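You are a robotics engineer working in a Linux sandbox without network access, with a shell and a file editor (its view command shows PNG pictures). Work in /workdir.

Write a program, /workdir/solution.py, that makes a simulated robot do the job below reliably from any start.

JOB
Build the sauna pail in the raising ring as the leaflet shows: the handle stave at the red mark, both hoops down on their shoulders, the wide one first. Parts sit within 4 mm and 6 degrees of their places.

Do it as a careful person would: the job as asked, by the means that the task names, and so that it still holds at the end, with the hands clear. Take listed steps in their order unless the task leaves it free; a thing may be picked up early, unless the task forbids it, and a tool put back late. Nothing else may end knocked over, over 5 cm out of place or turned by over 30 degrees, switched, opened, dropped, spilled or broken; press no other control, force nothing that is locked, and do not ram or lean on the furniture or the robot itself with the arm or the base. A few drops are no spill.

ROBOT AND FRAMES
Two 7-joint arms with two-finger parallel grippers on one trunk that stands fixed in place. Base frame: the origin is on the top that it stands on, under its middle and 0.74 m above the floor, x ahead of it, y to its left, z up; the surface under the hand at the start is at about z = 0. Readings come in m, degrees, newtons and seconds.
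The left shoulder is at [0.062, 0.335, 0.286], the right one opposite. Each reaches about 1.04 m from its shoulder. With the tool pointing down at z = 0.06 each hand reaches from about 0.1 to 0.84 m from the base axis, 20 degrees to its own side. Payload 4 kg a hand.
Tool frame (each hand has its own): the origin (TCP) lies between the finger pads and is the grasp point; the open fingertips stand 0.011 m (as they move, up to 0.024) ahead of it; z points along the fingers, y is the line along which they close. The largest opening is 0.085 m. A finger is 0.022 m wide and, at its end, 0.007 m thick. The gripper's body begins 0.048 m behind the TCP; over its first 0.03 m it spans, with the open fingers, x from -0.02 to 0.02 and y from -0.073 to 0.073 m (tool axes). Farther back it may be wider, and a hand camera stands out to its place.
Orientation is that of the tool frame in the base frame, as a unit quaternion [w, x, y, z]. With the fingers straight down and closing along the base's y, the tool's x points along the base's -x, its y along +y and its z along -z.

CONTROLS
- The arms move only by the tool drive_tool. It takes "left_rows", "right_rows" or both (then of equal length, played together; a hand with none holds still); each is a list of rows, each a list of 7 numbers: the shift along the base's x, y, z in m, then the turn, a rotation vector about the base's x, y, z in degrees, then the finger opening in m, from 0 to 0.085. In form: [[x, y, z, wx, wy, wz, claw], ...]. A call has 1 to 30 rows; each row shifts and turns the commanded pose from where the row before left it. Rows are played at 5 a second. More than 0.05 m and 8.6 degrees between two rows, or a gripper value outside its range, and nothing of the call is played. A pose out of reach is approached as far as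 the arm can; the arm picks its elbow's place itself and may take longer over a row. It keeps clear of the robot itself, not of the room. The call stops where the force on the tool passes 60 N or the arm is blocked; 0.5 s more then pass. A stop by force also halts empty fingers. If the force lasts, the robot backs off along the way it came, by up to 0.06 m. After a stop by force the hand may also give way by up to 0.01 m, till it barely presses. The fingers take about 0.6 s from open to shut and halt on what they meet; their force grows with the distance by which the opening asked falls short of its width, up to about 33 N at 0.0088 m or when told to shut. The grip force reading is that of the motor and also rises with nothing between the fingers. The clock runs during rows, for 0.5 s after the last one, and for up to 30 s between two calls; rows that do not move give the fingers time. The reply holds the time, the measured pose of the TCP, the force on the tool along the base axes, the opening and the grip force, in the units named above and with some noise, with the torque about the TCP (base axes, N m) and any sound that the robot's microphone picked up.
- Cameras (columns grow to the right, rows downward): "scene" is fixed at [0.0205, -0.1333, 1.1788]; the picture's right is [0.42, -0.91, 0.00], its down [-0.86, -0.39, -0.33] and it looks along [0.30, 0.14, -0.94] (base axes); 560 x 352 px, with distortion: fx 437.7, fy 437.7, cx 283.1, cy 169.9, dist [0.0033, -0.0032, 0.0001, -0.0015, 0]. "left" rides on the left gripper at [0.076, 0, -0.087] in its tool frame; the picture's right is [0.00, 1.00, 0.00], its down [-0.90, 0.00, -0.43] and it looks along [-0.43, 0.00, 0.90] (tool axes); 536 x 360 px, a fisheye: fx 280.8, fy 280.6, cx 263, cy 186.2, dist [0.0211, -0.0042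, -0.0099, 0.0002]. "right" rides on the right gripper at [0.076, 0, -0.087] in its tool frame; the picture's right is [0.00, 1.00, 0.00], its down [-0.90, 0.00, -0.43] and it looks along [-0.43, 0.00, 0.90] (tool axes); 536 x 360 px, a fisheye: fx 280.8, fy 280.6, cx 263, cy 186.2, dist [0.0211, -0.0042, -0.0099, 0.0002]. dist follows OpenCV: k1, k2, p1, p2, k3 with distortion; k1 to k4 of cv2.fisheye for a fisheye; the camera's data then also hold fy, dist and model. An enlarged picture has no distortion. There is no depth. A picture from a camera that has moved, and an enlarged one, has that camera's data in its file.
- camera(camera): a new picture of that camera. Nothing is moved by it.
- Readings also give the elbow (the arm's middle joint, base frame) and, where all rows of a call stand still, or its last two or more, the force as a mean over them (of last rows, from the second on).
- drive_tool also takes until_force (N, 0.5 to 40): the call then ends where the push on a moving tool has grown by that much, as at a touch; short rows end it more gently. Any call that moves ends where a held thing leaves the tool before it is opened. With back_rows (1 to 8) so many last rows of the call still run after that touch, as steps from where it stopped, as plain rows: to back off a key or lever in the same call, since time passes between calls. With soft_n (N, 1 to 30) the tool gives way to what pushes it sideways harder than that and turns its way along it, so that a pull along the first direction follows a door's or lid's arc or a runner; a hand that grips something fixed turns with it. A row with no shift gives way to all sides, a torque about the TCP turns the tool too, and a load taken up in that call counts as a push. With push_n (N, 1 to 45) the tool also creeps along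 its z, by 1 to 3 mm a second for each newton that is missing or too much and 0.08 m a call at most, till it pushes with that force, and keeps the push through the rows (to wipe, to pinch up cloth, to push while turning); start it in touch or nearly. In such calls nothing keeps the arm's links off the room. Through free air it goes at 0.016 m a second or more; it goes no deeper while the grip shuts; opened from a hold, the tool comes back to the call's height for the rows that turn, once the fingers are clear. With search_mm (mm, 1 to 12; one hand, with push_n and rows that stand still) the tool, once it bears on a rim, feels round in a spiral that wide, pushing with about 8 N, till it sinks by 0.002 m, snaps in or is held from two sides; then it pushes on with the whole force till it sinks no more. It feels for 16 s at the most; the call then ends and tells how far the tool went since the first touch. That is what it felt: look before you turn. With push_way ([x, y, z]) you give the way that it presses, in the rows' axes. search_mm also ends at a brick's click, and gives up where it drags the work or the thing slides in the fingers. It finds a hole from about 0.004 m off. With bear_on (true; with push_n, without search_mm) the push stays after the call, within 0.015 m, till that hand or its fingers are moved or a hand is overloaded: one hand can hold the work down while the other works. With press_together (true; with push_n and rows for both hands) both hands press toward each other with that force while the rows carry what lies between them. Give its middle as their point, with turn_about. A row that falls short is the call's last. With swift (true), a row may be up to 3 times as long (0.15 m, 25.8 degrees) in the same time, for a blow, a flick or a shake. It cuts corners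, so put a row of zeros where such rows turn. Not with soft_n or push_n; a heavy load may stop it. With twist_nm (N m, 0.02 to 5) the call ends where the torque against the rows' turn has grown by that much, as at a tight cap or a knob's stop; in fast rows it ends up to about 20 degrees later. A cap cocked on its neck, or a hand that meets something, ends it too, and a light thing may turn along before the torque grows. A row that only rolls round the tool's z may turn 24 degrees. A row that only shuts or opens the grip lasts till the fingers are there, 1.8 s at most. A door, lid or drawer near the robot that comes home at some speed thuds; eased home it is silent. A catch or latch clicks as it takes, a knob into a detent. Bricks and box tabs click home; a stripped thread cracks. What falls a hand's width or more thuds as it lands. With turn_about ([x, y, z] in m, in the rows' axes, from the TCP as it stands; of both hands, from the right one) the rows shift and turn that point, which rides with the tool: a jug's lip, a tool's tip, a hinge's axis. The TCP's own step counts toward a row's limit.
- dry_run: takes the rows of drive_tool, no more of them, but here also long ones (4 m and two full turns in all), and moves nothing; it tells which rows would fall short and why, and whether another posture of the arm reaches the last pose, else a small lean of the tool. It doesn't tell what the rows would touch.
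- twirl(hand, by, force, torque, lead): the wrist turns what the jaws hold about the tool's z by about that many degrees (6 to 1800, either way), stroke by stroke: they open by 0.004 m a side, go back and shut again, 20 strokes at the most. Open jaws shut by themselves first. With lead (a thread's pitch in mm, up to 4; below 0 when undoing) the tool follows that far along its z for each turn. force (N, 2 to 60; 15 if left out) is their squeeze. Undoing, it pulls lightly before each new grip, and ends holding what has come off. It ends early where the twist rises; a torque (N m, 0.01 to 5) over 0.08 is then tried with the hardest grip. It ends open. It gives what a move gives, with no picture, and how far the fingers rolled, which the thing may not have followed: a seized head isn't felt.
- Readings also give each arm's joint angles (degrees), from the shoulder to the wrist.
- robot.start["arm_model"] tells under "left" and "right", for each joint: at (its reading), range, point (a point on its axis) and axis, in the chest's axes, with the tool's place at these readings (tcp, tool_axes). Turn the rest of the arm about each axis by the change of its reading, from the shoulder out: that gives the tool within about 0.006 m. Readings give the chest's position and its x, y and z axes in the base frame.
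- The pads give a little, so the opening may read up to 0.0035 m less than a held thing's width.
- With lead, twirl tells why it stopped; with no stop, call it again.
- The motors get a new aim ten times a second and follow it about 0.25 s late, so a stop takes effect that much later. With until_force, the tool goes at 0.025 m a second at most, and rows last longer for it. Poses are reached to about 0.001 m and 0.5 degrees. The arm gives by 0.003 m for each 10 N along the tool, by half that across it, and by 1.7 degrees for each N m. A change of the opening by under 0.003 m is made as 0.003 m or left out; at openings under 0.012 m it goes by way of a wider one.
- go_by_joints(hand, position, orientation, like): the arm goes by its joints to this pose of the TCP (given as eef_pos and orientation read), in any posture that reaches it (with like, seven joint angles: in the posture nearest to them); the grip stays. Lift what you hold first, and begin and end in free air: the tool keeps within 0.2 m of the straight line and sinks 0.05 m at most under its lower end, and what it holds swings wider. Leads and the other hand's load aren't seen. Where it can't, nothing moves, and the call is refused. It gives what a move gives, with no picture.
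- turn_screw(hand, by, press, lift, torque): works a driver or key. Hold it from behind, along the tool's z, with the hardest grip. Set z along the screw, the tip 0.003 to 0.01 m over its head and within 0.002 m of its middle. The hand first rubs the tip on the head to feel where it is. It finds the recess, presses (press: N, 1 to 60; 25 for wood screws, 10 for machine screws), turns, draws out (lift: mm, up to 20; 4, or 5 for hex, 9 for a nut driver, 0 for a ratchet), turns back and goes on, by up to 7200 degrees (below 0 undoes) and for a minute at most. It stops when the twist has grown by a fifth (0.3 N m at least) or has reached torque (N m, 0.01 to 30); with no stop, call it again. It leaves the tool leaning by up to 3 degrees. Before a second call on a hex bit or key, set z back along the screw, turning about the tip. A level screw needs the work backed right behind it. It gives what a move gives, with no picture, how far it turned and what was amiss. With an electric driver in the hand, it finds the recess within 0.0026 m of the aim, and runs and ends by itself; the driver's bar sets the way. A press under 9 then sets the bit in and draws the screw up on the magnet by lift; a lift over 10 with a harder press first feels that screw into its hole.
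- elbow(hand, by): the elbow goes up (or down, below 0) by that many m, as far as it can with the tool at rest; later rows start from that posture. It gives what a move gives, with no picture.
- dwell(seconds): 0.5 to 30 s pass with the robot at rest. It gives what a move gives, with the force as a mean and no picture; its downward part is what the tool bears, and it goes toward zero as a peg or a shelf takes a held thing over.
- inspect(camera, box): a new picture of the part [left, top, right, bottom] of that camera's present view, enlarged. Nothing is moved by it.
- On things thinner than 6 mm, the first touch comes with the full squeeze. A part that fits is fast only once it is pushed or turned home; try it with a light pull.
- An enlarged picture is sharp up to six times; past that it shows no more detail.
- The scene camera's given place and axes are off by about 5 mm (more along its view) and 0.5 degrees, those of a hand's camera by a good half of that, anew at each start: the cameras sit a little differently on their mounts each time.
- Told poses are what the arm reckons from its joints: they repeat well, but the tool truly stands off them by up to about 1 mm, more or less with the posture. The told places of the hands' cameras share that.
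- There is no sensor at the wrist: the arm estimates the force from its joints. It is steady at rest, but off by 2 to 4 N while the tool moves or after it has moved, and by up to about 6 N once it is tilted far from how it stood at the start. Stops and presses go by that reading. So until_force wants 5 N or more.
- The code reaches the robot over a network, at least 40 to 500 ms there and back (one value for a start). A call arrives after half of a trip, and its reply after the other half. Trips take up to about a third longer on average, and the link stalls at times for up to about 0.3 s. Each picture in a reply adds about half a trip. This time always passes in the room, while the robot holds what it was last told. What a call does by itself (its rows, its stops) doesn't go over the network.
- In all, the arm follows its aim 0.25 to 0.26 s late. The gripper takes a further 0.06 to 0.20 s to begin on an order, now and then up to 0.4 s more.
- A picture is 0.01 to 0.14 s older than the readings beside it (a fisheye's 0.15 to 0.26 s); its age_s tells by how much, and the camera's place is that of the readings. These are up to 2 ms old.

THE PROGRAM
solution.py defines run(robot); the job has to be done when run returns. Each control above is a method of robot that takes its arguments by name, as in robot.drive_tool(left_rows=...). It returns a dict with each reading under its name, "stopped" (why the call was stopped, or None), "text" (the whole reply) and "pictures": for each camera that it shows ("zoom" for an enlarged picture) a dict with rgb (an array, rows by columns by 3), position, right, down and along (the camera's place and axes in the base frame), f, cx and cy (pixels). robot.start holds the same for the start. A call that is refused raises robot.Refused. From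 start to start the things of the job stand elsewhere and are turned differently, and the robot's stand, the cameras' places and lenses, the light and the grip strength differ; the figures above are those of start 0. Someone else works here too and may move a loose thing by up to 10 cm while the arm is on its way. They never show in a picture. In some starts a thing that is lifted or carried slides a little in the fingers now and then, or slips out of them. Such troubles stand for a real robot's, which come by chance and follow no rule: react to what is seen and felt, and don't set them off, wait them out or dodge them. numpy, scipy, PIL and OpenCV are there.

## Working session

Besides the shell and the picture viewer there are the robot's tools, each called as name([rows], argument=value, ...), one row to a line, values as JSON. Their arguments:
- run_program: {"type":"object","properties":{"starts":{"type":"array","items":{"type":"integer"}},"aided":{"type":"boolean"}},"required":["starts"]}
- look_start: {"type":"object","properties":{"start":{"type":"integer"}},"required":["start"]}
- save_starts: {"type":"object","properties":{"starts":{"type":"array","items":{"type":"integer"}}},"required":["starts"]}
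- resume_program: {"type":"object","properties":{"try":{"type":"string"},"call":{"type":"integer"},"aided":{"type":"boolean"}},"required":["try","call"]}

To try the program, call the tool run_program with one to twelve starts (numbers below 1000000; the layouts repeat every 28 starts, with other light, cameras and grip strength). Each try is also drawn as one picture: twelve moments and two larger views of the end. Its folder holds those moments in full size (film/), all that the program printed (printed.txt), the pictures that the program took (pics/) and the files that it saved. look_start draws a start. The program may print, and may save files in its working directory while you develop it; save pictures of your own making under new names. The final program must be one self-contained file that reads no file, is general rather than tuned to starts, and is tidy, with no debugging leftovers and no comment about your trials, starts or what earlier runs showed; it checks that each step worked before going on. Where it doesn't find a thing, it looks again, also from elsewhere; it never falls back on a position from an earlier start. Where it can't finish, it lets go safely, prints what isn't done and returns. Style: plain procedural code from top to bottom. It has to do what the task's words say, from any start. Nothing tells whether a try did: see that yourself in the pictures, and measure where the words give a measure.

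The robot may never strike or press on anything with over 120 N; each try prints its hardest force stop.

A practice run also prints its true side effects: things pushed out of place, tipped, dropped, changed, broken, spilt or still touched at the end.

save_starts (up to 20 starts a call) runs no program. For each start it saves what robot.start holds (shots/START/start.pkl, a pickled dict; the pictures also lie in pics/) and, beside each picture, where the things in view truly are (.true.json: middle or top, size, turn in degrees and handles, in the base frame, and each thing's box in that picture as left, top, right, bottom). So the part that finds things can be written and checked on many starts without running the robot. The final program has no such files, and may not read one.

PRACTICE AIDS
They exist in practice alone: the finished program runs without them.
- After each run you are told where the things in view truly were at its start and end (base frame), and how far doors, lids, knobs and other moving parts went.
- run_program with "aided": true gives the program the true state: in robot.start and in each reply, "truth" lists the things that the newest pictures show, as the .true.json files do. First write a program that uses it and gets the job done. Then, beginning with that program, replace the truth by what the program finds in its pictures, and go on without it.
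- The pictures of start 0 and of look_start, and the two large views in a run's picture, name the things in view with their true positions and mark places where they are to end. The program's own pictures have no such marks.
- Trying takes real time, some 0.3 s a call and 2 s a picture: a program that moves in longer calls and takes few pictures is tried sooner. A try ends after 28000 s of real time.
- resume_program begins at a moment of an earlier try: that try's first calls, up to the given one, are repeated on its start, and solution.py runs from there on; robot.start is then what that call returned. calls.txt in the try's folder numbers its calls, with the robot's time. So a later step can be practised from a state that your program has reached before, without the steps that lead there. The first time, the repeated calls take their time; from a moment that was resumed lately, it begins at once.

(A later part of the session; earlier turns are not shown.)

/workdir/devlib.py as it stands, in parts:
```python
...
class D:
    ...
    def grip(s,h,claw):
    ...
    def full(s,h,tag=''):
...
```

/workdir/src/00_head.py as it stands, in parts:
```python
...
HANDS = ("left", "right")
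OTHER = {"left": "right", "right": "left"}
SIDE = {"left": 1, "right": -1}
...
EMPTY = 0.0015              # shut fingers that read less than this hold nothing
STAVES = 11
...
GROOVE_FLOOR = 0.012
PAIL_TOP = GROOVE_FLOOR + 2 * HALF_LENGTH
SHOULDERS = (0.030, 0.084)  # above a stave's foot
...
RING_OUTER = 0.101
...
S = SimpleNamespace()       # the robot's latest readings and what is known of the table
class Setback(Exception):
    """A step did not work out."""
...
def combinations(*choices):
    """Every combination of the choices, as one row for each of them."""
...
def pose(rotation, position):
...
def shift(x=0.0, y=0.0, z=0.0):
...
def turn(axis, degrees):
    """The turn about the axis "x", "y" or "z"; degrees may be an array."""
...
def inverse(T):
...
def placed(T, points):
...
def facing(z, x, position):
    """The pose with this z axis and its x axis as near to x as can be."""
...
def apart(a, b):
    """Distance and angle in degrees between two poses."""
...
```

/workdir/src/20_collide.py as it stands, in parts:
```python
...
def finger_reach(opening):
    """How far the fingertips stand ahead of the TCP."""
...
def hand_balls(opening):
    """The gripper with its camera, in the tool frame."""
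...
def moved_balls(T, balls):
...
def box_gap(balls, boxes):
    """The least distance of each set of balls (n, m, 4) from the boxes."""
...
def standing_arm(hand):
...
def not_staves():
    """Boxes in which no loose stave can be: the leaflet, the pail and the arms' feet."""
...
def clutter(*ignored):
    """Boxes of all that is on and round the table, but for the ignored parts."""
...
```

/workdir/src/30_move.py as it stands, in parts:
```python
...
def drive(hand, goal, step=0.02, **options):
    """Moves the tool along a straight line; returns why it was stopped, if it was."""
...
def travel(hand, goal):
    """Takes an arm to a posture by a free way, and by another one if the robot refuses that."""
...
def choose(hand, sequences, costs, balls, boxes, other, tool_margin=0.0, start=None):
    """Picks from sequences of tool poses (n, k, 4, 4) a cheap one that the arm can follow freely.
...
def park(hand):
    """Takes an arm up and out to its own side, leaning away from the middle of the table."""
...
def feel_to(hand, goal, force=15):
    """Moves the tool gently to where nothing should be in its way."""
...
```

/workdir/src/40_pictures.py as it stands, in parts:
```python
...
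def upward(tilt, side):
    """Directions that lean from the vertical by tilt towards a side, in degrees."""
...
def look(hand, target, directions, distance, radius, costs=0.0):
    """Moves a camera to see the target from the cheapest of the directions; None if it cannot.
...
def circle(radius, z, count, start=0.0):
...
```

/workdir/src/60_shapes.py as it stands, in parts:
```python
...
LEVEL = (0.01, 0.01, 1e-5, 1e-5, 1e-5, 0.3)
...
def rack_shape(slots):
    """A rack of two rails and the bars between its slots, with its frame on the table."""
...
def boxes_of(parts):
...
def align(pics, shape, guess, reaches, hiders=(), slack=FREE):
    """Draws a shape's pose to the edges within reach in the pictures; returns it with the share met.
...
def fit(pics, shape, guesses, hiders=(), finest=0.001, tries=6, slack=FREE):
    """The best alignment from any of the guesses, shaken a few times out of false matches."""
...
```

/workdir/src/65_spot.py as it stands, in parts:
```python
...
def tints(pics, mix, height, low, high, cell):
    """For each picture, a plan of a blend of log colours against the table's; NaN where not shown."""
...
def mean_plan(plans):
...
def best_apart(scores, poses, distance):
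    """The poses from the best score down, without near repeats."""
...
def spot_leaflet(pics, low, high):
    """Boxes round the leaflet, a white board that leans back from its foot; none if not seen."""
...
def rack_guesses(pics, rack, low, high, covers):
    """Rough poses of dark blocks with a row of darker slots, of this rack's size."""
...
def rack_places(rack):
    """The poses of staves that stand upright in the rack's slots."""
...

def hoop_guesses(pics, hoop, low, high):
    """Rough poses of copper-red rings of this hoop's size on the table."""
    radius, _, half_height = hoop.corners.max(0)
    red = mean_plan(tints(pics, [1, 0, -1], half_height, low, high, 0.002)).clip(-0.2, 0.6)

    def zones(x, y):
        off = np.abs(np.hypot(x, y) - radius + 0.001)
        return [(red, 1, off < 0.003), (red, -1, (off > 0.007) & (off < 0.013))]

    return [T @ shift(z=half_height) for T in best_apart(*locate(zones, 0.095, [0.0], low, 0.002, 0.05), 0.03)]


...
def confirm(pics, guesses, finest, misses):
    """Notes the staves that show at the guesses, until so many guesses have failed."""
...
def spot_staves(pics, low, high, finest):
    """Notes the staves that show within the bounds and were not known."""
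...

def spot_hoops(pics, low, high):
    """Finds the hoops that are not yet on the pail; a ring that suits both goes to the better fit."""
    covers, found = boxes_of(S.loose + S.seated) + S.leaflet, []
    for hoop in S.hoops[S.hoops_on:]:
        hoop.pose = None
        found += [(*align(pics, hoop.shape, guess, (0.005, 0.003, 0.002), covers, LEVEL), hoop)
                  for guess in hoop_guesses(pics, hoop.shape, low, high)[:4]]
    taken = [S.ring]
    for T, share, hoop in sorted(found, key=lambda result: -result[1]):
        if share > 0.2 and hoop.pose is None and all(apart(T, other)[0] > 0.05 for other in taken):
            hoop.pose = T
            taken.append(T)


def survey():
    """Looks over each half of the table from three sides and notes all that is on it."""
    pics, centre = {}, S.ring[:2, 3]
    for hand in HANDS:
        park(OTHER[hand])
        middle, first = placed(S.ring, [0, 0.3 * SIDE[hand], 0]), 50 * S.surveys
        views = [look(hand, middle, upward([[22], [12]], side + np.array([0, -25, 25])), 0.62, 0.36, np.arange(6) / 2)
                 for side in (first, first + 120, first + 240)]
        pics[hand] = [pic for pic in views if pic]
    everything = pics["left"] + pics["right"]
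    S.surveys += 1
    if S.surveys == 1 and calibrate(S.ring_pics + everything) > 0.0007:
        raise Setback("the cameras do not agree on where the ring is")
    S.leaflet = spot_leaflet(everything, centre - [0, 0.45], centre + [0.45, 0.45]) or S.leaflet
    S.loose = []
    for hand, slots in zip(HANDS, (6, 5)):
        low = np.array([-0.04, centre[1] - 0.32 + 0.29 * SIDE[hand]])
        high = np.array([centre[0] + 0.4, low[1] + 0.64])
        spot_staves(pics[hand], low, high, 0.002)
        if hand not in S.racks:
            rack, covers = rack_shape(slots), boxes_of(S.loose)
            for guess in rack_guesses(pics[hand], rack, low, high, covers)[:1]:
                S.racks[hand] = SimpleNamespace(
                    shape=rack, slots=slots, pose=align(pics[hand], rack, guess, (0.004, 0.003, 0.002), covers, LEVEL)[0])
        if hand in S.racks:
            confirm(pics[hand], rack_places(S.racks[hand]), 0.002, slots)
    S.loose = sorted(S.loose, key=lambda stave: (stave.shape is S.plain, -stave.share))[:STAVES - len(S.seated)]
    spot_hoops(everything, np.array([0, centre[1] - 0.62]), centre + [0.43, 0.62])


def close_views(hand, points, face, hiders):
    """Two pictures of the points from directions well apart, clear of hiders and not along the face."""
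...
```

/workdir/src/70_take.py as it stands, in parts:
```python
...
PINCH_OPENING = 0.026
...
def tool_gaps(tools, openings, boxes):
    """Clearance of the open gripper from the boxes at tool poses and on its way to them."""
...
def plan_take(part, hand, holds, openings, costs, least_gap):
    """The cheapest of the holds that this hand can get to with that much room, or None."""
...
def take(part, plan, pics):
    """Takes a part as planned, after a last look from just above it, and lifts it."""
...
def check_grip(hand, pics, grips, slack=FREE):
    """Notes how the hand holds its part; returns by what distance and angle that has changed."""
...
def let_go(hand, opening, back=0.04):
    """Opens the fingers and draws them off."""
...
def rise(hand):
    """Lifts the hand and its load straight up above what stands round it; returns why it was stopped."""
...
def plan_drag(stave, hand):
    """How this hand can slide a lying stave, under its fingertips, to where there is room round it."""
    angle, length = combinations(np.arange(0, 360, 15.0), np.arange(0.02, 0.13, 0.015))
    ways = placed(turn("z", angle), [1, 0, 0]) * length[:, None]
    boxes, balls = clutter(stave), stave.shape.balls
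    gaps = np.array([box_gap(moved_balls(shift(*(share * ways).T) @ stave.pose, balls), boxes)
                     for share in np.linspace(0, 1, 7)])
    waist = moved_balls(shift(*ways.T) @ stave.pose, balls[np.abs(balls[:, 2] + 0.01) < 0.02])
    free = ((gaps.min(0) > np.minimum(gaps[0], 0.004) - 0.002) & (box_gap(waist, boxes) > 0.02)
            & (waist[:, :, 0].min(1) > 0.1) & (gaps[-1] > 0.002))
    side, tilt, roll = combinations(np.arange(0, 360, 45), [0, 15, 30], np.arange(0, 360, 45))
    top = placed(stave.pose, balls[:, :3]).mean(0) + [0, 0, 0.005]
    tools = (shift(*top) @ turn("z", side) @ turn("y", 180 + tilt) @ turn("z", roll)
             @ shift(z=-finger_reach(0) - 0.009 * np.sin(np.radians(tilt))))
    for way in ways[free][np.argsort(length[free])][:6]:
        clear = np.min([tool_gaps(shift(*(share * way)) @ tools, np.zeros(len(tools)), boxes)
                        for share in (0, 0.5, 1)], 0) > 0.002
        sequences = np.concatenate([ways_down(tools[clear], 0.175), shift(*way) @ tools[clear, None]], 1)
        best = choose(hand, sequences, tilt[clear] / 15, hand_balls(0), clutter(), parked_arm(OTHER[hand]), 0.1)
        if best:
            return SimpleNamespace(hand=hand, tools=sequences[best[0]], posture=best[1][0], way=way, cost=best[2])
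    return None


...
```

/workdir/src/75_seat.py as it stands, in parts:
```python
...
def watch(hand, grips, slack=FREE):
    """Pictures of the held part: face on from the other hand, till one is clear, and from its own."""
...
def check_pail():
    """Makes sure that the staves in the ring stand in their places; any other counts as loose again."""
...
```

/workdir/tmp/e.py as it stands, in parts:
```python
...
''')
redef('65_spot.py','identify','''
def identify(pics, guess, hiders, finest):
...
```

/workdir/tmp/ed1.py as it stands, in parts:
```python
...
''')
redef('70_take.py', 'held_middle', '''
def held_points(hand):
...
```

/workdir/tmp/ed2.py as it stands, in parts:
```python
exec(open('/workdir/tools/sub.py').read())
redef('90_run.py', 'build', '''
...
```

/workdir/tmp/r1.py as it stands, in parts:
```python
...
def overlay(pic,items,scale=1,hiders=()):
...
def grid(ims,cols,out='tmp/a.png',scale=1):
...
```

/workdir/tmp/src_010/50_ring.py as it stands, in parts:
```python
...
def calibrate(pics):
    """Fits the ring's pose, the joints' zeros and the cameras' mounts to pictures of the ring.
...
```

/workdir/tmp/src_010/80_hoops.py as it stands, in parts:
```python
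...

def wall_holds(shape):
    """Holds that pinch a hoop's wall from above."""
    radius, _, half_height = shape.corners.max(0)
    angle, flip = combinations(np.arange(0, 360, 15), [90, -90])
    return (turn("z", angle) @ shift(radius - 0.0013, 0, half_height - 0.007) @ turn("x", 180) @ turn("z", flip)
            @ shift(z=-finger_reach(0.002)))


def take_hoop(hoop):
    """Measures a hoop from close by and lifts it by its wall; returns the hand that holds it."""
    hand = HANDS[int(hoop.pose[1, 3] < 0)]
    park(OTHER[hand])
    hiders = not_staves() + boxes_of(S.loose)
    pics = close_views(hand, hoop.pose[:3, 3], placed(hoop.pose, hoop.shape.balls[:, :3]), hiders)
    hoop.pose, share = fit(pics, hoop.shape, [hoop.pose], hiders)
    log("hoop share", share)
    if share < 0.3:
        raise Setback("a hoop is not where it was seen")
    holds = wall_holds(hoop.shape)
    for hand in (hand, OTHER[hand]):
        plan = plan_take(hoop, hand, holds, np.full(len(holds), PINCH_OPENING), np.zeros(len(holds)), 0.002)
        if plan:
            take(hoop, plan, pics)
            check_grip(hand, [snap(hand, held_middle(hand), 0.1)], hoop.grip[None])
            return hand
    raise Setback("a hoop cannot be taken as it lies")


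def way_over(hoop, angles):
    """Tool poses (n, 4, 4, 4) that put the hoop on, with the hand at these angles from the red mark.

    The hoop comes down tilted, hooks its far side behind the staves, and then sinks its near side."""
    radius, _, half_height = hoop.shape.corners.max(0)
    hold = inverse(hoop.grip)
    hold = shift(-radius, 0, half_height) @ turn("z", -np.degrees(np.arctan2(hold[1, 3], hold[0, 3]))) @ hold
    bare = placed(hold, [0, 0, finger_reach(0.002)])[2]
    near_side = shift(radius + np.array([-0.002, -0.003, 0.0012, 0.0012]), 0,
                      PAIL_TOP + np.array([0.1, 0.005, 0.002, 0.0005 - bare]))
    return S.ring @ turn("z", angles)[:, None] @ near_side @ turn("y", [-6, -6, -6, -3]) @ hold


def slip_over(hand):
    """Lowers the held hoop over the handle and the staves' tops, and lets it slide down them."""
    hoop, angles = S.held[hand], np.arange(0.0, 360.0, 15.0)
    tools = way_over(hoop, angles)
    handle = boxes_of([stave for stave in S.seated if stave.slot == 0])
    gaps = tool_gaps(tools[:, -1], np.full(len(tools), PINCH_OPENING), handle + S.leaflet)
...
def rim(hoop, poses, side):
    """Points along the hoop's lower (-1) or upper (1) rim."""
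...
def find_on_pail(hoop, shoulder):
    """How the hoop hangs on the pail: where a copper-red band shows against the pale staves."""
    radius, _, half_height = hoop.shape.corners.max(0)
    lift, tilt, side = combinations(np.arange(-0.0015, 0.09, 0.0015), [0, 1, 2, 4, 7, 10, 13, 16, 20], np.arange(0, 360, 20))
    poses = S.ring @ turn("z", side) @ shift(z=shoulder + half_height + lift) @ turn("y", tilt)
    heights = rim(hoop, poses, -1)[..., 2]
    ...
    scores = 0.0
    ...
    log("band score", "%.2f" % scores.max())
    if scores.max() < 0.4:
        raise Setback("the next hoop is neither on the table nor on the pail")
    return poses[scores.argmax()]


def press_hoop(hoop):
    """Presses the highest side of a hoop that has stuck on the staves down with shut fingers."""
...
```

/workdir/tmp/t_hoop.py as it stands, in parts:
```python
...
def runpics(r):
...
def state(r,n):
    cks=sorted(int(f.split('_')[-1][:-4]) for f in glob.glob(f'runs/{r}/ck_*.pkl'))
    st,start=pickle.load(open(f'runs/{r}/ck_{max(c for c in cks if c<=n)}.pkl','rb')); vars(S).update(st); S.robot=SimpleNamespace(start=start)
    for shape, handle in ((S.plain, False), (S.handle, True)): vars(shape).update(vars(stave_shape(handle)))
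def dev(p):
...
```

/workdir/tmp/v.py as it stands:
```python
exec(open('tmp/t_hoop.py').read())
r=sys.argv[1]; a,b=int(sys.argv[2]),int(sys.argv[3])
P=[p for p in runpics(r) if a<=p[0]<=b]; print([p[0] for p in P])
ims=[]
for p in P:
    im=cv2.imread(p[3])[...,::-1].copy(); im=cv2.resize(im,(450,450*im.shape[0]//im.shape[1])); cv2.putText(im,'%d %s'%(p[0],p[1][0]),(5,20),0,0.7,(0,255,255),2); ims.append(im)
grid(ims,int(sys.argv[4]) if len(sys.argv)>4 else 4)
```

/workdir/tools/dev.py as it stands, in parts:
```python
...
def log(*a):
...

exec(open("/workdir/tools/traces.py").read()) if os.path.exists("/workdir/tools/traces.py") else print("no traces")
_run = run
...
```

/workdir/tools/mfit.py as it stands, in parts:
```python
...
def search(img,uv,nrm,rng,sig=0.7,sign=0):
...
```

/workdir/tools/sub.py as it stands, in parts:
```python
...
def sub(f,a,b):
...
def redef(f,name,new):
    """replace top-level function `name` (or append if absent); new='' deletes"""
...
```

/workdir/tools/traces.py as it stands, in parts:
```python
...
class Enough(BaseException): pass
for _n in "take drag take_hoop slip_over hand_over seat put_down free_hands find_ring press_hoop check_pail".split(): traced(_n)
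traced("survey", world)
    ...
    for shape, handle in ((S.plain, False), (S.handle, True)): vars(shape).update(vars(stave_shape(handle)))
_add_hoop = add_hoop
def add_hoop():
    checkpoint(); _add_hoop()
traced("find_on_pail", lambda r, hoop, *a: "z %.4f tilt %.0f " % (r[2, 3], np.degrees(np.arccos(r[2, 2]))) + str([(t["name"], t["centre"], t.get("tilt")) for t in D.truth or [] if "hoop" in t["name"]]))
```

```bash
cd /workdir && sed -n 738,762p runs/010_start35/log.txt | cut -c1-200; OMP_NUM_THREADS=1 python3 tmp/v.py 010_start35 593 611 3; cat tools/offline.py | head -40
```

```text
[ 591 1696.1] slip_over right
[ 592 1696.1]   go_by_joints STOPPED stopped (right hand): the held thing left the tool; the commanded pose is now the measured one
[ 592 1696.1]   SOUND ['heard: thud']
[ 592 1698.5]   !!SETBACK in slip_over the right arm was stopped: stopped (right hand): the held thing left the tool; the commanded pose is now the measured one
[ 592 1698.5] free_hands
[ 593 1698.5]   drive l [0. 0. 0.] [0. 0. 0.] claw 0.026  F [0.7, 1.6, -1.1] w 0.026 
[ 594 1699.8]   drive r [0. 0. 0.] [0. 0. 0.] claw 0.0  F [0.3, -1.3, -0.3] w 0.0 
[ 595 1700.7]   drive r [0. 0. 0.] [0. 0. 0.] claw 0.026  F [0.3, -1.3, -0.4] w 0.026 
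[ 595 1702.0] survey
[ 598 1712.9]   snap -> left (0.0s)
[ 600 1717.0]   snap -> left (0.0s)
[ 602 1721.2]   snap -> left (0.0s)
[ 605 1733.5]   snap -> right (0.0s)
[ 607 1737.2]   snap -> right (0.0s)
[ 609 1740.4]   snap -> right (0.0s)
[ 609 1740.4] survey -> 
      <part [ 0.336  0.231 -0.   ] z1.00> 0.00 truth pail stave [ -25. -224.   70.] tilt 0 (mine 0)
      <part [ 0.335 -0.35  -0.   ] z1.00> 0.00 truth pail stave [-25. 222.  70.] tilt 2 (mine 0) (10.9s)
[ 609 1740.4] CHECKPOINT seated 11 hoops 1
[ 609 1740.4] find_on_pail ns 0.0960
[ 612 1771.7]   snap -> left (0.0s)
[ 615 1796.1]   snap -> right (0.0s)
[ 615 1796.1]   band score 0.05
[ 615 1796.1]   !!SETBACK in find_on_pail the next hoop is neither on the table nor on the pail
[ 615 1796.1] free_hands
[598, 600, 602, 605, 607, 609]
import pickle,glob,sys,os
os.chdir('/workdir')
for f in sorted(glob.glob('src/*.py')): exec(compile(open(f).read(),f,'exec'))
np.set_printoptions(precision=4,suppress=True,linewidth=170)
def load(st):
    D=pickle.load(open(f'data/{st}.pkl','rb'))
    S.robot=SimpleNamespace(start=D['start']); S.mount_error={h:np.eye(4) for h in HANDS}; S.random=np.random.default_rng(0)
    S.zeros={h:np.zeros(7) for h in HANDS}; S.tool={};S.joints={};S.width={};S.force={}
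    S.arms={h:arm_model(h) for h in HANDS}; note(D['start'])
    c=f'data/{st}.cal'; dv=lambda l:develop(l['hand'],l['raw'],l['joints'][l['hand']],l['balls'])
    if os.path.exists(c): S.ring,S.mount_error,S.zeros=pickle.load(open(c,'rb'))
    else:
        pics=[dv(l) for l in D['log'] if l['tag'] in('ring','survey')]; t0=time.time()
        S.ring=spot_ring(pics[0]); print('cal',st,round(calibrate(pics)*1000,2),S.ring[:2,3],heading(S.ring).round(2),round(time.time()-t0,1)); pickle.dump((S.ring,S.mount_error,S.zeros),open(c,'wb'))
    P={}
    for l in D['log']: P.setdefault(l['tag'],[]).append(dv(l))
    return P,D['truth']
def show(pic,mask=True):
    im=np.clip(pic.rgb*170,0,255).astype(np.uint8)
    if mask: im[pic.robot<9]=(im[pic.robot<9]*[0.6,0.6,1]+[0,0,0]).astype(np.uint8)
    return np.ascontiguousarray(im)
def grid(ims,cols,out='tmp/a.png',scale=1):
    h=max(i.shape[0] for i in ims);w=max(i.shape[1] for i in ims)
    ims=[np.pad(i if i.ndim==3 else np.dstack([i]*3),((0,h-i.shape[0]),(0,w-i.shape[1]),(0,0))) for i in ims]
    while len(ims)%cols: ims.append(ims[0]*0)
    M=np.vstack([np.hstack(ims[i:i+cols]) for i in range(0,len(ims),cols)])
    if scale!=1: M=cv2.resize(M,None,fx=scale,fy=scale,interpolation=cv2.INTER_AREA)
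    cv2.imwrite(out,M[...,::-1])
STARTS=[0,1,2,4,5,7,9,10,12,13]
def overlay(pic,items,scale=1,hiders=()):
    im=show(pic,False)
    if scale!=1: im=cv2.resize(im,None,fx=scale,fy=scale,interpolation=cv2.INTER_CUBIC)
    for shape,T in items:
        e,o=shown_edges(pic,shape,T,hiders)
        for uv,oo in zip((project(pic,placed(T,e[:,0]))+0.5)*scale-0.5,o):
            cv2.circle(im,tuple(np.round(uv).astype(int)),1 if scale>1 else 0,(0,0,255) if oo else (255,0,0),-1)
    return im
def crop(im,pic,point,half,scale=1):
    c=(project(pic,np.asarray(point))*scale).astype(int); im=np.pad(im,((half,half),(half,half),(0,0)))
    c=np.clip(c,0,im.shape[0]-2*half)
```

View /workdir/tmp/a.png

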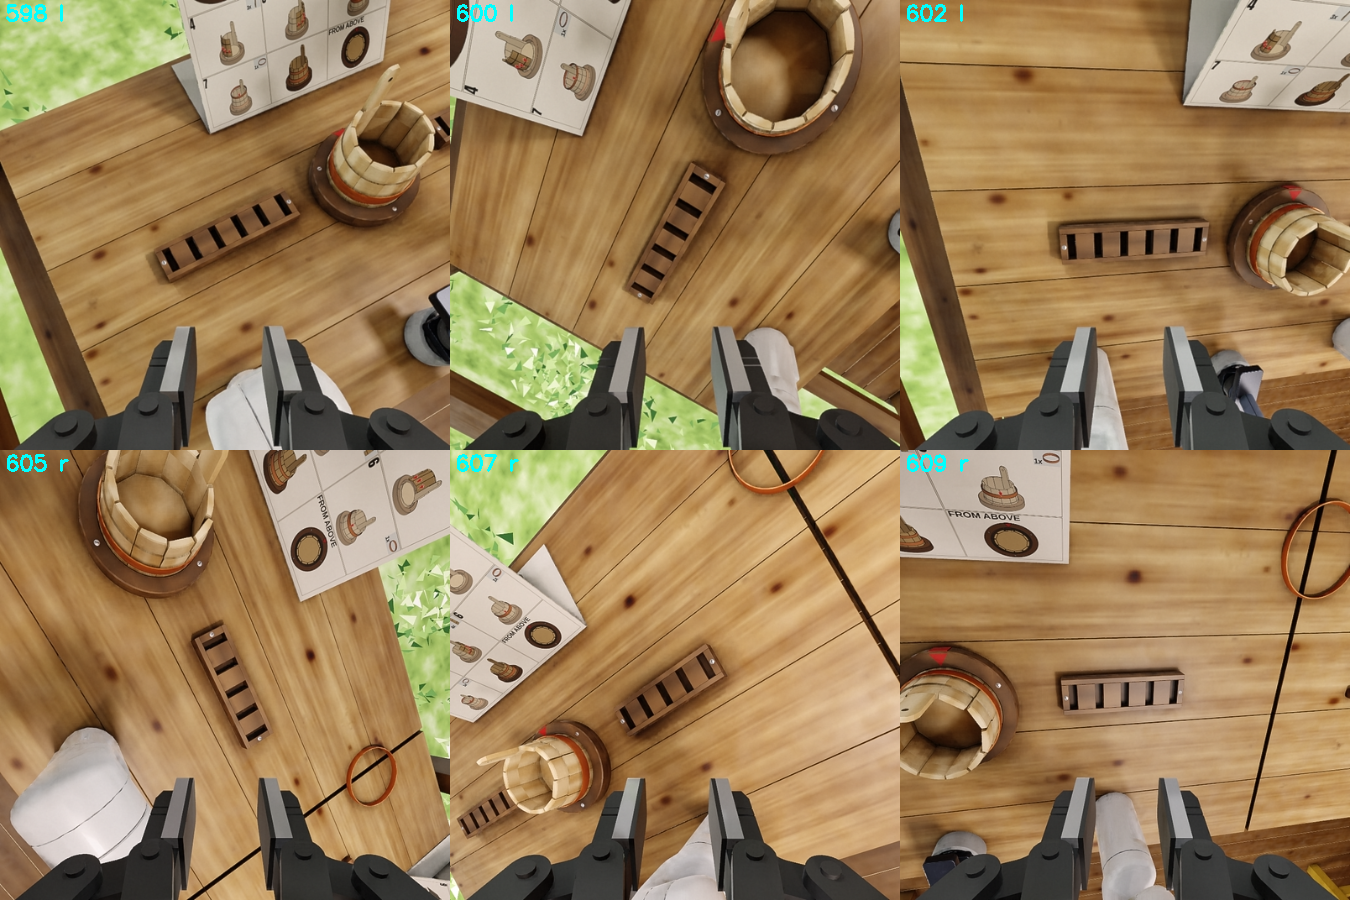

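```bash
cd /workdir && cat > tmp/t_hf.py <<'EOF'
exec(open('tmp/t_hoop.py').read())
import re
def surveys(r):
    L=open(f'runs/{r}/log.txt').read().split('\n'); out=[]
    for i,l in enumerate(L):
        if re.search(r'\] +survey$',l): a=int(l[1:5])
        if re.search(r'\] +survey ->',l): out.append((a,int(l[1:5])))
    return out
def truth_at(r,a,b):
    T={}
    for n,hand,rep,f,last in runpics(r):
        if a<=n<=b:
            for t in rep.get('truth') or []:
                if 'hoop' in t['name']: T[t['name']]=t
    return T
def leaning_guesses(pics, hoop, low, high):
    """Rough poses of copper-red rings of this hoop's size: circles through two red spots that meet many more."""
    cell, radius = 0.004, hoop.corners[:, 0].max() - 0.001
    plans = [tints(pics, [1, -1, 0], height, low, high, cell) for height in cell * np.arange(56)]
    red = np.stack([mean_plan(np.clip(5 * plan - 0.5, 0, 1)) for plan in plans], -1)
    spots = np.argwhere(red > 0.6) * cell + np.r_[low, 0]
    on_ring = (np.linalg.norm(spots[:, :2] - S.ring[:2, 3], axis=1) < 0.1) & (spots[:, 2] < 0.07)
    spots=spots[~on_ring]
    global NS; NS=len(spots)
    if not len(spots): return []
    a, b = spots[S.random.integers(len(spots), size=(2, 200000))]
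    half = np.linalg.norm(a - b, axis=1) / 2
    some = np.flatnonzero((half > 0.5 * radius) & (half < radius))[:3000]
    chords = facing((b - a)[some], [0.01, 0.02, 1], (a + b)[some] / 2)
    poses = (chords @ turn("z", np.arange(0.0, 360.0, 15.0))[:, None] @ shift(np.sqrt(radius**2 - half[some]**2)) @ turn("x", 90)).reshape(-1, 4, 4)
    points = (placed(poses, circle(radius, 0, 30)) - np.r_[low, 0]) / cell
    scores = ndimage.map_coordinates(red, points.T, order=0).mean(0)
    global SC; SC=scores.max()
    return best_apart(scores[scores > 0.4], poses[scores > 0.4], 0.02)
if sys.argv[0].endswith('t_hf.py'):
  for r in sorted(os.listdir('runs')):
    if not r.startswith('010'): continue
    sv=surveys(r); use=sv[:1]+([s for s in sv[-2:]] if r[-2:] in('32','35','38') else [])
    for a,b in use:
        state(r,b); S.stalls=0; pics=[dev(p) for p in runpics(r) if a<=p[0]<=b]; T=truth_at(r,a,b)
        c=S.ring[:2,3]; low,high=c+[-0.36,-0.76],c+[0.44,0.62]; covers=boxes_of(S.loose+S.seated)+S.leaflet
        for k in range(S.hoops_on,2):
            h=S.hoops[k]; t0=time.time(); G=leaning_guesses(pics,h.shape,low,high); t1=time.time()
            R=[align(pics,h.shape,g,(0.005,0.003,0.002),covers) for g in G[:5]]
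            t=T.get(['wide hoop','narrow hoop'][k]); 
            print(r,a,k,'spots',NS,'sc %.2f'%SC,len(G),'%.1fs'%(t1-t0),' | '.join('%.2f d%.0f t%.0f'%(s,1000*np.linalg.norm(P[:3,3]-t['centre']) if t else -1,np.degrees(np.arccos(abs(P[2,2])))) for P,s in R))
EOF
OMP_NUM_THREADS=1 python3 tmp/t_hf.py
```

```text
010_start28 23 0 spots 12071 sc 0.86 8 3.3s 0.31 d2 t1 | 0.20 d692 t3 | 0.23 d21 t21 | 0.19 d29 t30 | 0.16 d37 t33
010_start28 23 1 spots 12071 sc 0.81 15 3.1s 0.26 d693 t6 | 0.48 d4 t0 | 0.24 d700 t13 | 0.21 d687 t19 | 0.24 d700 t11
010_start29 25 0 spots 11632 sc 0.92 15 3.2s 0.42 d2 t1 | 0.28 d18 t19 | 0.26 d18 t20 | 0.28 d22 t22 | 0.22 d31 t31
010_start29 25 1 spots 11632 sc 0.82 23 3.2s 0.23 d658 t5 | 0.34 d2 t0 | 0.21 d657 t28 | 0.18 d654 t27 | 0.25 d646 t21
010_start30 23 0 spots 17108 sc 0.81 6 3.0s 0.39 d3 t1 | 0.22 d17 t20 | 0.21 d18 t3 | 0.17 d633 t84 | 0.17 d37 t29
010_start30 23 1 spots 17108 sc 0.76 10 3.0s 0.26 d705 t3 | 0.39 d2 t0 | 0.22 d696 t17 | 0.25 d700 t17 | 0.19 d693 t20
010_start31 23 0 spots 11420 sc 0.83 8 3.0s 0.37 d2 t1 | 0.20 d25 t23 | 0.22 d26 t24 | 0.33 d4 t1 | 0.23 d28 t33
010_start31 23 1 spots 11420 sc 0.80 12 3.0s 0.26 d644 t7 | 0.33 d4 t0 | 0.25 d644 t13 | 0.19 d634 t19 | 0.21 d647 t23
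010_start32 23 0 spots 15502 sc 0.82 7 3.0s 0.44 d2 t1 | 0.21 d27 t24 | 0.22 d36 t32 | 0.23 d20 t23 | 0.23 d29 t25
010_start32 23 1 spots 15502 sc 0.83 12 3.0s 0.27 d679 t8 | 0.36 d2 t1 | 0.29 d674 t18 | 0.28 d687 t15 | 0.24 d692 t18
010_start32 288 0 spots 12278 sc 0.84 10 2.8s 0.48 d3 t1 | 0.32 d12 t15 | 0.28 d17 t20 | 0.24 d30 t26 | 0.27 d683 t10
010_start32 288 1 spots 12278 sc 0.77 11 2.9s 0.24 d677 t8 | 0.35 d3 t1 | 0.27 d690 t20 | 0.20 d666 t32 | 0.27 d686 t15
010_start32 532 0 spots 13165 sc 0.92 37 2.6s 0.38 d1 t1 | 0.19 d31 t29 | 0.16 d90 t57 | 0.18 d32 t29 | 0.20 d25 t26
010_start32 532 1 spots 13165 sc 0.84 50 2.6s 0.23 d433 t5 | 0.31 d1 t1 | 0.22 d430 t25 | 0.22 d428 t27 | 0.22 d438 t18
010_start33 23 0 spots 21591 sc 0.84 6 2.9s 0.45 d2 t0 | 0.24 d28 t27 | 0.26 d21 t23 | 0.21 d28 t30 | 0.19 d72 t60
010_start33 23 1 spots 21591 sc 0.77 10 2.8s 0.44 d2 t0 | 0.30 d640 t7 | 0.26 d645 t12 | 0.21 d632 t25 | 0.25 d630 t22
010_start34 22 0 spots 14709 sc 0.79 7 2.9s 0.36 d2 t1 | 0.30 d13 t15 | 0.23 d25 t27 | 0.24 d28 t6 | 0.17 d36 t30
010_start34 22 1 spots 14709 sc 0.75 11 2.9s 0.29 d644 t7 | 0.40 d3 t1 | 0.27 d638 t10 | 0.24 d649 t15 | 0.15 d640 t39
010_start35 23 0 spots 21098 sc 0.86 15 2.9s 0.41 d2 t0 | 0.22 d19 t11 | 0.24 d20 t23 | 0.19 d40 t41 | 0.18 d28 t27
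010_start35 23 1 spots 21098 sc 0.91 30 2.9s 0.25 d705 t8 | 0.45 d3 t1 | 0.28 d704 t12 | 0.20 d697 t13 | 0.15 d715 t28
010_start35 695 1 spots 19114 sc 0.76 42 3.0s 0.43 d1 t0 | 0.12 d105 t52 | 0.13 d83 t53 | 0.22 d140 t51 | 0.13 d86 t48
010_start35 715 1 spots 20456 sc 0.78 17 3.1s 0.46 d3 t0 | 0.30 d285 t36 | 0.20 d16 t2 | 0.10 d622 t89 | 0.10 d603 t88
010_start36 21 0 spots 15527 sc 0.85 6 3.1s 0.41 d3 t1 | 0.26 d593 t5 | 0.21 d22 t22 | 0.21 d21 t22 | 0.21 d28 t29
010_start36 21 1 spots 15527 sc 0.75 9 3.1s 0.45 d3 t0 | 0.25 d586 t8 | 0.25 d596 t10 | 0.18 d582 t23 | 0.22 d578 t32
010_start38 22 0 spots 10030 sc 0.77 3 2.9s 0.39 d4 t1 | 0.26 d18 t18 | 0.22 d24 t25
010_start38 22 1 spots 10030 sc 0.66 4 2.8s 0.24 d710 t8 | 0.21 d707 t25 | 0.41 d4 t0 | 0.21 d700 t18
010_start38 618 1 spots 7565 sc 0.72 1 2.6s 0.39 d2 t1
010_start38 663 1 spots 4017 sc 0.65 2 2.6s 0.37 d3 t0 | 0.10 d357 t58
010_start40 23 0 spots 13912 sc 0.83 5 2.9s 0.44 d3 t1 | 0.18 d30 t26 | 0.23 d10 t18 | 0.19 d16 t11 | 0.22 d654 t4
010_start40 23 1 spots 13912 sc 0.80 9 3.1s 0.24 d643 t9 | 0.43 d2 t0 | 0.23 d651 t13 | 0.19 d642 t28 | 0.21 d655 t13
010_start41 27 0 spots 9931 sc 0.79 4 3.1s 0.40 d3 t1 | 0.20 d24 t26 | 0.25 d23 t26 | 0.15 d38 t26
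010_start41 27 1 spots 9931 sc 0.74 8 3.3s 0.23 d644 t7 | 0.42 d3 t0 | 0.27 d650 t15 | 0.24 d658 t19 | 0.23 d639 t17
```

```bash
cd /workdir && grep -h "hoop share" runs/010_*/log.txt | awk '{print $NF}' | cut -c1-4 | tr '\n' ' '; cat > tmp/ed3.py <<'EOF'
exec(open('/workdir/tools/sub.py').read())
redef('65_spot.py', 'hoop_guesses', '''
def hoop_guesses(red, hoop, low, cell):
    """Rough poses of a hoop in a block of cells: circles through two red cells that meet many more."""
    radius, corner = hoop.corners[:, 0].max() - 0.001, np.r_[low, 0]
    spots = np.argwhere(red > 0.6) * cell + corner
    if not len(spots):
        return []
    a, b = spots[S.random.integers(len(spots), size=(2, 300000))]
    half = np.linalg.norm(a - b, axis=1) / 2
    some = np.flatnonzero((half > 0.5 * radius) & (half < radius))[:5000]
    chords = facing((b - a)[some], [0.01, 0.02, 1], (a + b)[some] / 2)
    rolls = turn("z", np.arange(0.0, 360.0, 15.0))[:, None]
    poses = (chords @ rolls @ shift(np.sqrt(radius**2 - half[some]**2)) @ turn("x", 90)).reshape(-1, 4, 4)
    poses = poses[poses[:, 2, 2] > -0.05]
    points = placed(poses, circle(radius, 0, 30))
    scores = ndimage.map_coordinates(red, (points - corner).T / cell, order=0).mean(0)
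    scores += 0.1 * (points[..., 2].max(1) < 0.025)
    return best_apart(scores[scores > 0.4], poses[scores > 0.4], 0.02)
''')
redef('65_spot.py', 'spot_hoops', '''
def spot_hoops(pics, low, high):
    """Finds the hoops that are not yet round the pail; a ring that suits both goes to the better fit."""
    cell, covers, found = 0.004, boxes_of(S.loose + S.seated) + S.leaflet, []
    red = np.stack([mean_plan(np.clip(5 * tints(pics, [1, -1, 0], height, low, high, cell) - 0.5, 0, 1))
                    for height in np.arange(0, 0.24, cell)], -1)
    x, y = np.indices(red.shape[:2]) * cell + (low - S.ring[:2, 3])[:, None, None]
    red[np.hypot(x, y) < RING_OUTER, :int(0.07 / cell)] = 0.0
    for hoop in S.hoops[S.hoops_on:]:
        hoop.pose = None
        for guess in hoop_guesses(red, hoop.shape, low, cell)[:8]:
            T, share = align(pics, hoop.shape, guess, (0.005, 0.003, 0.002), covers)
            lowest, flat = placed(T, hoop.shape.corners)[:, 2].min(), T[2, 2] > 0.995
            propped = box_gap(moved_balls(T[None], hoop.shape.balls), clutter(hoop))[0] < 0.004
            if lowest > -0.008 and (lowest < 0.008 or propped):
                found.append((share + 0.08 * flat + 0.03 * propped, T, hoop))
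    taken = [S.ring @ shift(z=0.07)]
    for merit, T, hoop in sorted(found, key=lambda result: -result[0]):
        if merit > 0.26 and hoop.pose is None and all(apart(T, other)[0] > 0.05 for other in taken):
            hoop.pose = T
            taken.append(T)
''')
redef('65_spot.py', 'survey', '''
def survey():
    """Looks over each half of the table from three sides and notes all that is on it."""
    pics, centre = {}, S.ring[:2, 3]
    for hand in HANDS:
        park(OTHER[hand])
        middle, first = placed(S.ring, [0, 0.3 * SIDE[hand], 0]), 50 * S.surveys
        views = [look(hand, middle, upward([[22], [12]], side + np.array([0, -25, 25])), 0.62,
                      0.46 if S.stalls % 3 == 2 else 0.36, np.arange(6) / 2)
                 for side in (first, first + 120, first + 240)]
        pics[hand] = [pic for pic in views if pic]
        if not pics[hand]:
            raise Setback(f"the {hand} camera gets no view of the table")
    everything = pics["left"] + pics["right"]
    S.surveys += 1
    if S.surveys == 1 and calibrate(S.ring_pics + everything) > 0.0007:
        raise Setback("the cameras do not agree on where the ring is")
    S.leaflet = spot_leaflet(everything, centre - [0, 0.45], centre + [0.45, 0.45]) or S.leaflet
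    S.loose = []
    for hand, slots, right_end, left_end in (("left", 6, -0.03, 0.62), ("right", 5, -0.76, 0.03)):
        low, high = centre + [-0.36, right_end], centre + [0.43, left_end]
        spot_staves(pics[hand], low, high, 0.002)
        if hand not in S.racks:
            spot_rack(hand, slots, pics[hand], low, high)
        if hand in S.racks:
            confirm(pics[hand], rack_places(S.racks[hand]), 0.002, slots)
    S.loose = sorted(S.loose, key=lambda stave: (stave.shape is S.plain, -stave.share))[:STAVES - len(S.seated)]
    spot_hoops(everything, centre + [-0.36, -0.8], centre + [0.45, 0.63])
''')
sub('65_spot.py', '''def spot_hoops(''', '''def spot_rack(hand, slots, pics, low, high):
    """Notes the rack on this hand's side, if it shows."""
    shape, covers = rack_shape(slots), boxes_of(S.loose)
    for guess in rack_guesses(pics, shape, low, high, covers)[:1]:
        T, _ = align(pics, shape, guess, (0.004, 0.003, 0.002), covers, LEVEL)
        S.racks[hand] = SimpleNamespace(shape=shape, slots=slots, pose=T)


def spot_hoops(''')
redef('80_hoops.py', 'wall_holds', '''
def wall_holds(hoop):
    """Holds that pinch a hoop's wall from its upper side, and their costs."""
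    radius, _, half_height = hoop.shape.corners.max(0)
    angle, roll, flip = combinations(np.arange(0, 360, 15), [0, 20, -20, 45, -45], [90, -90])
    depth = 0.007 - 0.006 * np.sin(np.radians(np.abs(roll)))
    holds = (turn("z", angle) @ shift(radius - 0.0013, 0, half_height - depth) @ turn("x", 180 + roll)
             @ turn("z", flip) @ shift(z=-finger_reach(0.002)))
    down = (hoop.pose @ holds)[:, 2, 2]
    return holds[down < -0.3], (2.5 * (1 + down) + np.abs(roll) / 10)[down < -0.3]
''')
redef('80_hoops.py', 'take_hoop', '''
def take_hoop(hoop):
    """Measures a hoop from close by and lifts it by its wall; returns the hand that holds it."""
    hand = HANDS[int(hoop.pose[1, 3] < 0)]
    park(OTHER[hand])
    hiders = not_staves() + boxes_of(S.loose)
    pics = close_views(hand, placed(hoop.pose, hoop.shape.balls[:, :3]), hoop.pose[:3, 2], hiders)
    hoop.pose, share = fit(pics, hoop.shape, [hoop.pose], hiders)
    log("hoop share", share)
    if share < 0.3:
        raise Setback("a hoop is not where it was seen")
    holds, costs = wall_holds(hoop)
    for hand in (hand, OTHER[hand]):
        plan = plan_take(hoop, hand, holds, np.full(len(holds), PINCH_OPENING), costs, 0.002)
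        if plan:
            take(hoop, plan, pics)
            return hand
    raise Setback("a hoop cannot be taken as it lies")
''')
redef('80_hoops.py', 'way_over', '''
def way_over(hoop, angles):
    """Tool poses (n, 6, 4, 4) that put the hoop on, with the hand at these angles from the red mark.

    The hoop passes well outside of the handle, comes down tilted, hooks its far side behind the
    staves, and then sinks its near side till the fingers stand just over the staves' tops."""
    radius, _, half_height = hoop.shape.corners.max(0)
    tips = placed(inverse(hoop.grip), [(x, 0, finger_reach(0.002)) for x in (-0.011, 0.011)])
    bare = tips[:, 2].min() + half_height
    if bare < 0.002:
        raise Setback("the fingers cover too much of the hoop to put it on")
    pinched_at = np.degrees(np.arctan2(tips[:, 1].mean(), tips[:, 0].mean()))
    hold = shift(-radius, 0, half_height) @ turn("z", -pinched_at) @ inverse(hoop.grip)
    near_side = shift(radius + np.array([-0.002, -0.002, -0.002, -0.003, 0.0012, 0.0012]), 0,
                      PAIL_TOP + np.array([0.115, 0.045, 0.025, 0.005, 0.002, 0.0005 - bare]))
    berth = shift([0.013, 0.013, 0, 0, 0, 0])
    return S.ring @ berth @ turn("z", angles)[:, None] @ near_side @ turn("y", [-6, -6, -6, -6, -6, -3]) @ hold
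''')
redef('80_hoops.py', 'slip_over', '''
def bring_over(hand):
    """Brings the held hoop over the pail, measures there how it is held, and returns its way down."""
    hoop, angles = S.held[hand], np.arange(0.0, 360.0, 15.0)
    handle = boxes_of([stave for stave in S.seated if stave.slot == 0])
    for _ in range(3):
        tools = way_over(hoop, angles)
        gaps = tool_gaps(tools[:, -1], np.full(len(tools), PINCH_OPENING), handle + S.leaflet)
        park(OTHER[hand])
        best = choose(hand, tools, 100 * np.maximum(0, 0.04 - gaps), hand_balls(PINCH_OPENING), clutter(),
                      standing_arm(OTHER[hand]), 0.1)
        if best is None:
            break
        travel(hand, best[1][0])
        check_grip(hand, watch(hand, hoop.grip[None]), hoop.grip[None])
        tools = way_over(hoop, angles[best[:1],])[0]
        if apart(S.tool[hand], tools[0])[1] < 10:
            return tools
    raise Setback("the hoop cannot go on as it is held")


def slip_over(hand):
    """Lowers the held hoop over the handle and the staves' tops, and lets it slide down them."""
    for _ in range(3):
        tools = bring_over(hand)
        for goal in tools:
            if drive(hand, goal, 0.005, until_force=7):
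                break
        if S.width[hand] < EMPTY or S.tool[hand][2, 3] < tools[-1, 2, 3] + 0.003:
            let_go(hand, 0.016)
            rise(hand)
            return
        feel_to(hand, shift(z=tools[0, 2, 3] - S.tool[hand][2, 3]) @ S.tool[hand])
    raise Setback("the hoop does not go over the staves")
''')
sub('80_hoops.py', '''    if scores.max() < 0.4:
        raise Setback("the next hoop is neither on the table nor on the pail")
    return poses[scores.argmax()]
''', '''    return poses[scores.argmax()] if scores.max() > 0.4 else None
''')
sub('80_hoops.py', '"""How the hoop hangs on the pail: where a copper-red band shows against the pale staves."""', '"""How the hoop hangs on the pail, where it shows as a copper-red band on the pale staves; or None."""')
redef('80_hoops.py', 'add_hoop', '''
def add_hoop():
    """Puts the next hoop on, and helps it down if it hangs on the staves' tops or sticks below them."""
    hoop, shoulder = S.hoops[S.hoops_on], GROOVE_FLOOR + SHOULDERS[S.hoops_on]
    hanging = find_on_pail(hoop, shoulder) if S.stalls or hoop.pose is None else None
    if hanging is None:
        if hoop.pose is None:
            raise Setback("the next hoop is neither on the table nor on the pail")
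        if S.hoops_on == 0:
            check_pail()
        slip_over(take_hoop(hoop))
        hanging = find_on_pail(hoop, shoulder)
    for _ in range(4):
        if hanging is None:
            raise Setback("the hoop has not stayed on the pail")
        hoop.pose, highest = hanging, rim(hoop, hanging, -1)[:, 2].max()
        if highest < shoulder + 0.003:
            S.hoops_on += 1
            return
        if highest > PAIL_TOP - 0.004:
            slip_over(take_hoop(hoop))
        else:
            press_hoop(hoop)
        hanging = find_on_pail(hoop, shoulder)
    raise Setback("a hoop does not go down onto its shoulder")
''')
sub('70_take.py', '''    angle, length = combinations(np.arange(0, 360, 15.0), np.arange(0.02, 0.13, 0.015))
''', '''    angle, length = combinations(np.arange(0, 360, 15.0), np.arange(0.02, 0.16, 0.015))
''')
sub('70_take.py', '''    waist = moved_balls(shift(*ways.T) @ stave.pose, balls[np.abs(balls[:, 2] + 0.01) < 0.02])
    free = ((gaps.min(0) > np.minimum(gaps[0], 0.004) - 0.002) & (box_gap(waist, boxes) > 0.02)
            & (waist[:, :, 0].min(1) > 0.1) & (gaps[-1] > 0.002))
''', '''    waists = placed(stave.pose, [0, 0, -0.012]) + ways
    grasps = [facing([0, 0, -1], sign * stave.pose[:3, 2], waists + [0, 0, 0.02]) for sign in (1, -1)]
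    room = np.max([tool_gaps(tools, np.full(len(ways), 0.06), boxes) for tools in grasps], 0)
    free = ((gaps.min(0) > np.minimum(gaps[0], 0.004) - 0.002) & (gaps[-1] > 0.002) & (room > 0.008)
            & (waists[:, 0] > 0.12) & (waists[:, 0] < S.ring[0, 3] + 0.36))
''')
sub('/workdir/tools/traces.py', '''lambda r, hoop, *a: "z %.4f tilt %.0f " % (r[2, 3], np.degrees(np.arccos(r[2, 2]))) +''', '''lambda r, hoop, *a: ("None " if r is None else "z %.4f tilt %.0f " % (r[2, 3], np.degrees(np.arccos(r[2, 2])))) +''')
sub('/workdir/tmp/t_hoop.py', "vars(S).update(st);", "vars(S).update(st); S.stalls=getattr(S,'stalls',0);")
EOF
python3 tmp/ed3.py; cat > tmp/t_hf2.py <<'EOF'
src=open('tmp/t_hf.py').read(); exec(src[:src.index('def leaning_guesses')])
for r in sorted(os.listdir('runs')):
    if not r.startswith('010'): continue
    sv=surveys(r); use=sv[:1]+([s for s in sv[-2:]] if r[-2:] in('32','35','38') else [])
    for a,b in use:
        state(r,b); S.stalls=0; pics=[dev(p) for p in runpics(r) if a<=p[0]<=b]; T=truth_at(r,a,b)
        c=S.ring[:2,3]; t0=time.time()
        for h in S.hoops[S.hoops_on:]: h.pose=None
        spot_hoops(pics,c+[-0.36,-0.8],c+[0.45,0.63])
        out=[]
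        for k in range(S.hoops_on,2):
            h=S.hoops[k]; t=T.get(['wide hoop','narrow hoop'][k])
            out.append('None' if h.pose is None else '%s t%.1f'%(((h.pose[:3,3]-t['centre'])*1000).round(0),np.degrees(np.arccos(h.pose[2,2]))))
        print(r,a,out,'%.1fs'%(time.time()-t0))
EOF
OMP_NUM_THREADS=1 python3 tmp/t_hf2.py
```

```text
0.67 0.69 0.83 0.77 0.73 0.71 0.80 0.66 0.80 0.80 0.71 0.74 0.61 0.59 0.78 0.81 0.69 010_start28 23 ['[ -193. -1046.   170.] t33.5', '[ 1. -2. -3.] t0.1'] 5.3s
010_start29 25 ['[ 2. -1. -0.] t0.6', '[ 1. -1. -2.] t0.4'] 4.9s
010_start30 23 ['[ 1.  0. -3.] t0.7', '[ 1. -1. -2.] t0.3'] 4.5s
010_start31 23 ['[ 1.  0. -1.] t1.0', '[-1. -1. -3.] t0.5'] 5.1s
010_start32 23 ['[1. 0. 0.] t0.6', '[ 1. -0.  1.] t1.4'] 5.1s
010_start32 288 ['[2. 0. 2.] t0.9', '[ 2. -0.  2.] t0.9'] 5.3s
010_start32 532 ['[ 0. -1.  0.] t1.1', '[ 1. -0.  0.] t0.7'] 4.3s
010_start33 23 ['[ 2. -0.  1.] t0.4', '[ 1. -0. -2.] t0.4'] 4.8s
010_start34 22 ['[ 2. -1. -0.] t0.7', '[ 0. -2. -2.] t0.8'] 4.8s
010_start35 23 ['[ 2.  0. -1.] t0.4', '[-0. -1. -2.] t0.8'] 5.2s
010_start35 695 ['[ 0. -1. -0.] t0.2'] 4.2s
010_start35 715 ['[ 1. -2. -1.] t0.5'] 4.1s
010_start36 21 ['[ 2. -1. -2.] t0.6', '[ 1. -1. -3.] t0.2'] 4.8s
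010_start38 22 ['[ 0. -0. -4.] t0.5', '[-0. -1. -4.] t0.2'] 4.3s
010_start38 618 ['[ 0. -1. -2.] t0.7'] 3.1s
010_start38 663 ['[-1.  0. -3.] t0.4'] 3.1s
010_start40 23 ['[ 2.  1. -3.] t0.8', '[ 1.  0. -2.] t0.2'] 4.5s
010_start41 27 ['[ 0.  0. -3.] t0.8', '[-1. -1. -2.] t0.2'] 4.7s
```

```bash
cd /workdir && cat > tmp/t_hf3.py <<'EOF'
src=open('tmp/t_hf.py').read(); exec(src[:src.index('def leaning_guesses')])
r='010_start28'; a,b=surveys(r)[0]
state(r,b); S.stalls=0; pics=[dev(p) for p in runpics(r) if a<=p[0]<=b]; T=truth_at(r,a,b)
c=S.ring[:2,3]
old=align
def align(pics,shape,g,*a):
    P,s=old(pics,shape,g,*a); print(shape is S.hoops[0].shape,g[:3,3]-[*c,0],'%.2f'%g[2,2],'->',P[:3,3]-[*c,0],'%.3f share %.2f low %.4f'%(P[2,2],s,placed(P,shape.corners)[:,2].min())); return P,s
for h in S.hoops: h.pose=None
spot_hoops(pics,c+[-0.36,-0.8],c+[0.45,0.63]); print([t['centre']-np.r_[c,0] for t in T.values()])
grid([overlay(p,[(h.shape,h.pose) for h in S.hoops]) for p in pics],3,scale=0.65)
EOF
OMP_NUM_THREADS=1 python3 tmp/t_hf3.py
```

```text
True [0.1984 0.332  0.0047] 1.00 -> [0.1971 0.3299 0.0095] 1.000 share 0.32 low -0.0028
True [ 0.2353 -0.3671  0.0068] 1.00 -> [ 0.2407 -0.3685 -0.0024] 0.996 share 0.21 low -0.0201
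True [0.1854 0.326  0.0424] 0.85 -> [0.1905 0.3274 0.0354] 0.908 share 0.23 low -0.0069
True [0.201  0.3264 0.0423] 0.86 -> [0.2011 0.3263 0.0382] 0.892 share 0.17 low -0.0064
True [0.1841 0.3321 0.0077] 0.90 -> [0.1887 0.3317 0.0035] 0.939 share 0.21 low -0.0335
True [-0.0395 -0.7134  0.1841] 0.84 -> [-0.03   -0.7124  0.1779] 0.797 share 0.34 low 0.1227
True [ 0.007  -0.716   0.1833] 0.84 -> [ 0.0028 -0.7151  0.1811] 0.834 share 0.37 low 0.1293
True [0.1939 0.3416 0.0546] 0.85 -> [0.1952 0.3392 0.0496] 0.859 share 0.15 low 0.0007
False [0.197  0.3311 0.0136] 1.00 -> [0.1966 0.3339 0.0121] 0.993 share 0.25 low -0.0030
False [ 0.2414 -0.3634  0.0057] 1.00 -> [ 0.2437 -0.3642  0.0035] 1.000 share 0.49 low -0.0036
False [0.2051 0.3361 0.0362] 0.88 -> [0.2057 0.336  0.032 ] 0.922 share 0.19 low -0.0022
False [0.1982 0.3212 0.0365] 0.87 -> [0.199  0.3203 0.0311] 0.925 share 0.18 low -0.0027
False [0.1866 0.3274 0.0388] 0.86 -> [0.1856 0.3271 0.0323] 0.905 share 0.20 low -0.0047
False [ 0.2026  0.3267 -0.0118] 0.86 -> [ 0.2038  0.3263 -0.0092] 0.882 share 0.17 low -0.0491
False [0.1773 0.3103 0.0402] 0.88 -> [0.1792 0.3123 0.0388] 0.899 share 0.16 low 0.0010
False [0.1823 0.3364 0.0374] 0.85 -> [0.1866 0.3359 0.0313] 0.902 share 0.21 low -0.0061
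[array([0.1958, 0.3308, 0.011 ]), array([ 0.2428, -0.3622,  0.007 ])]
```

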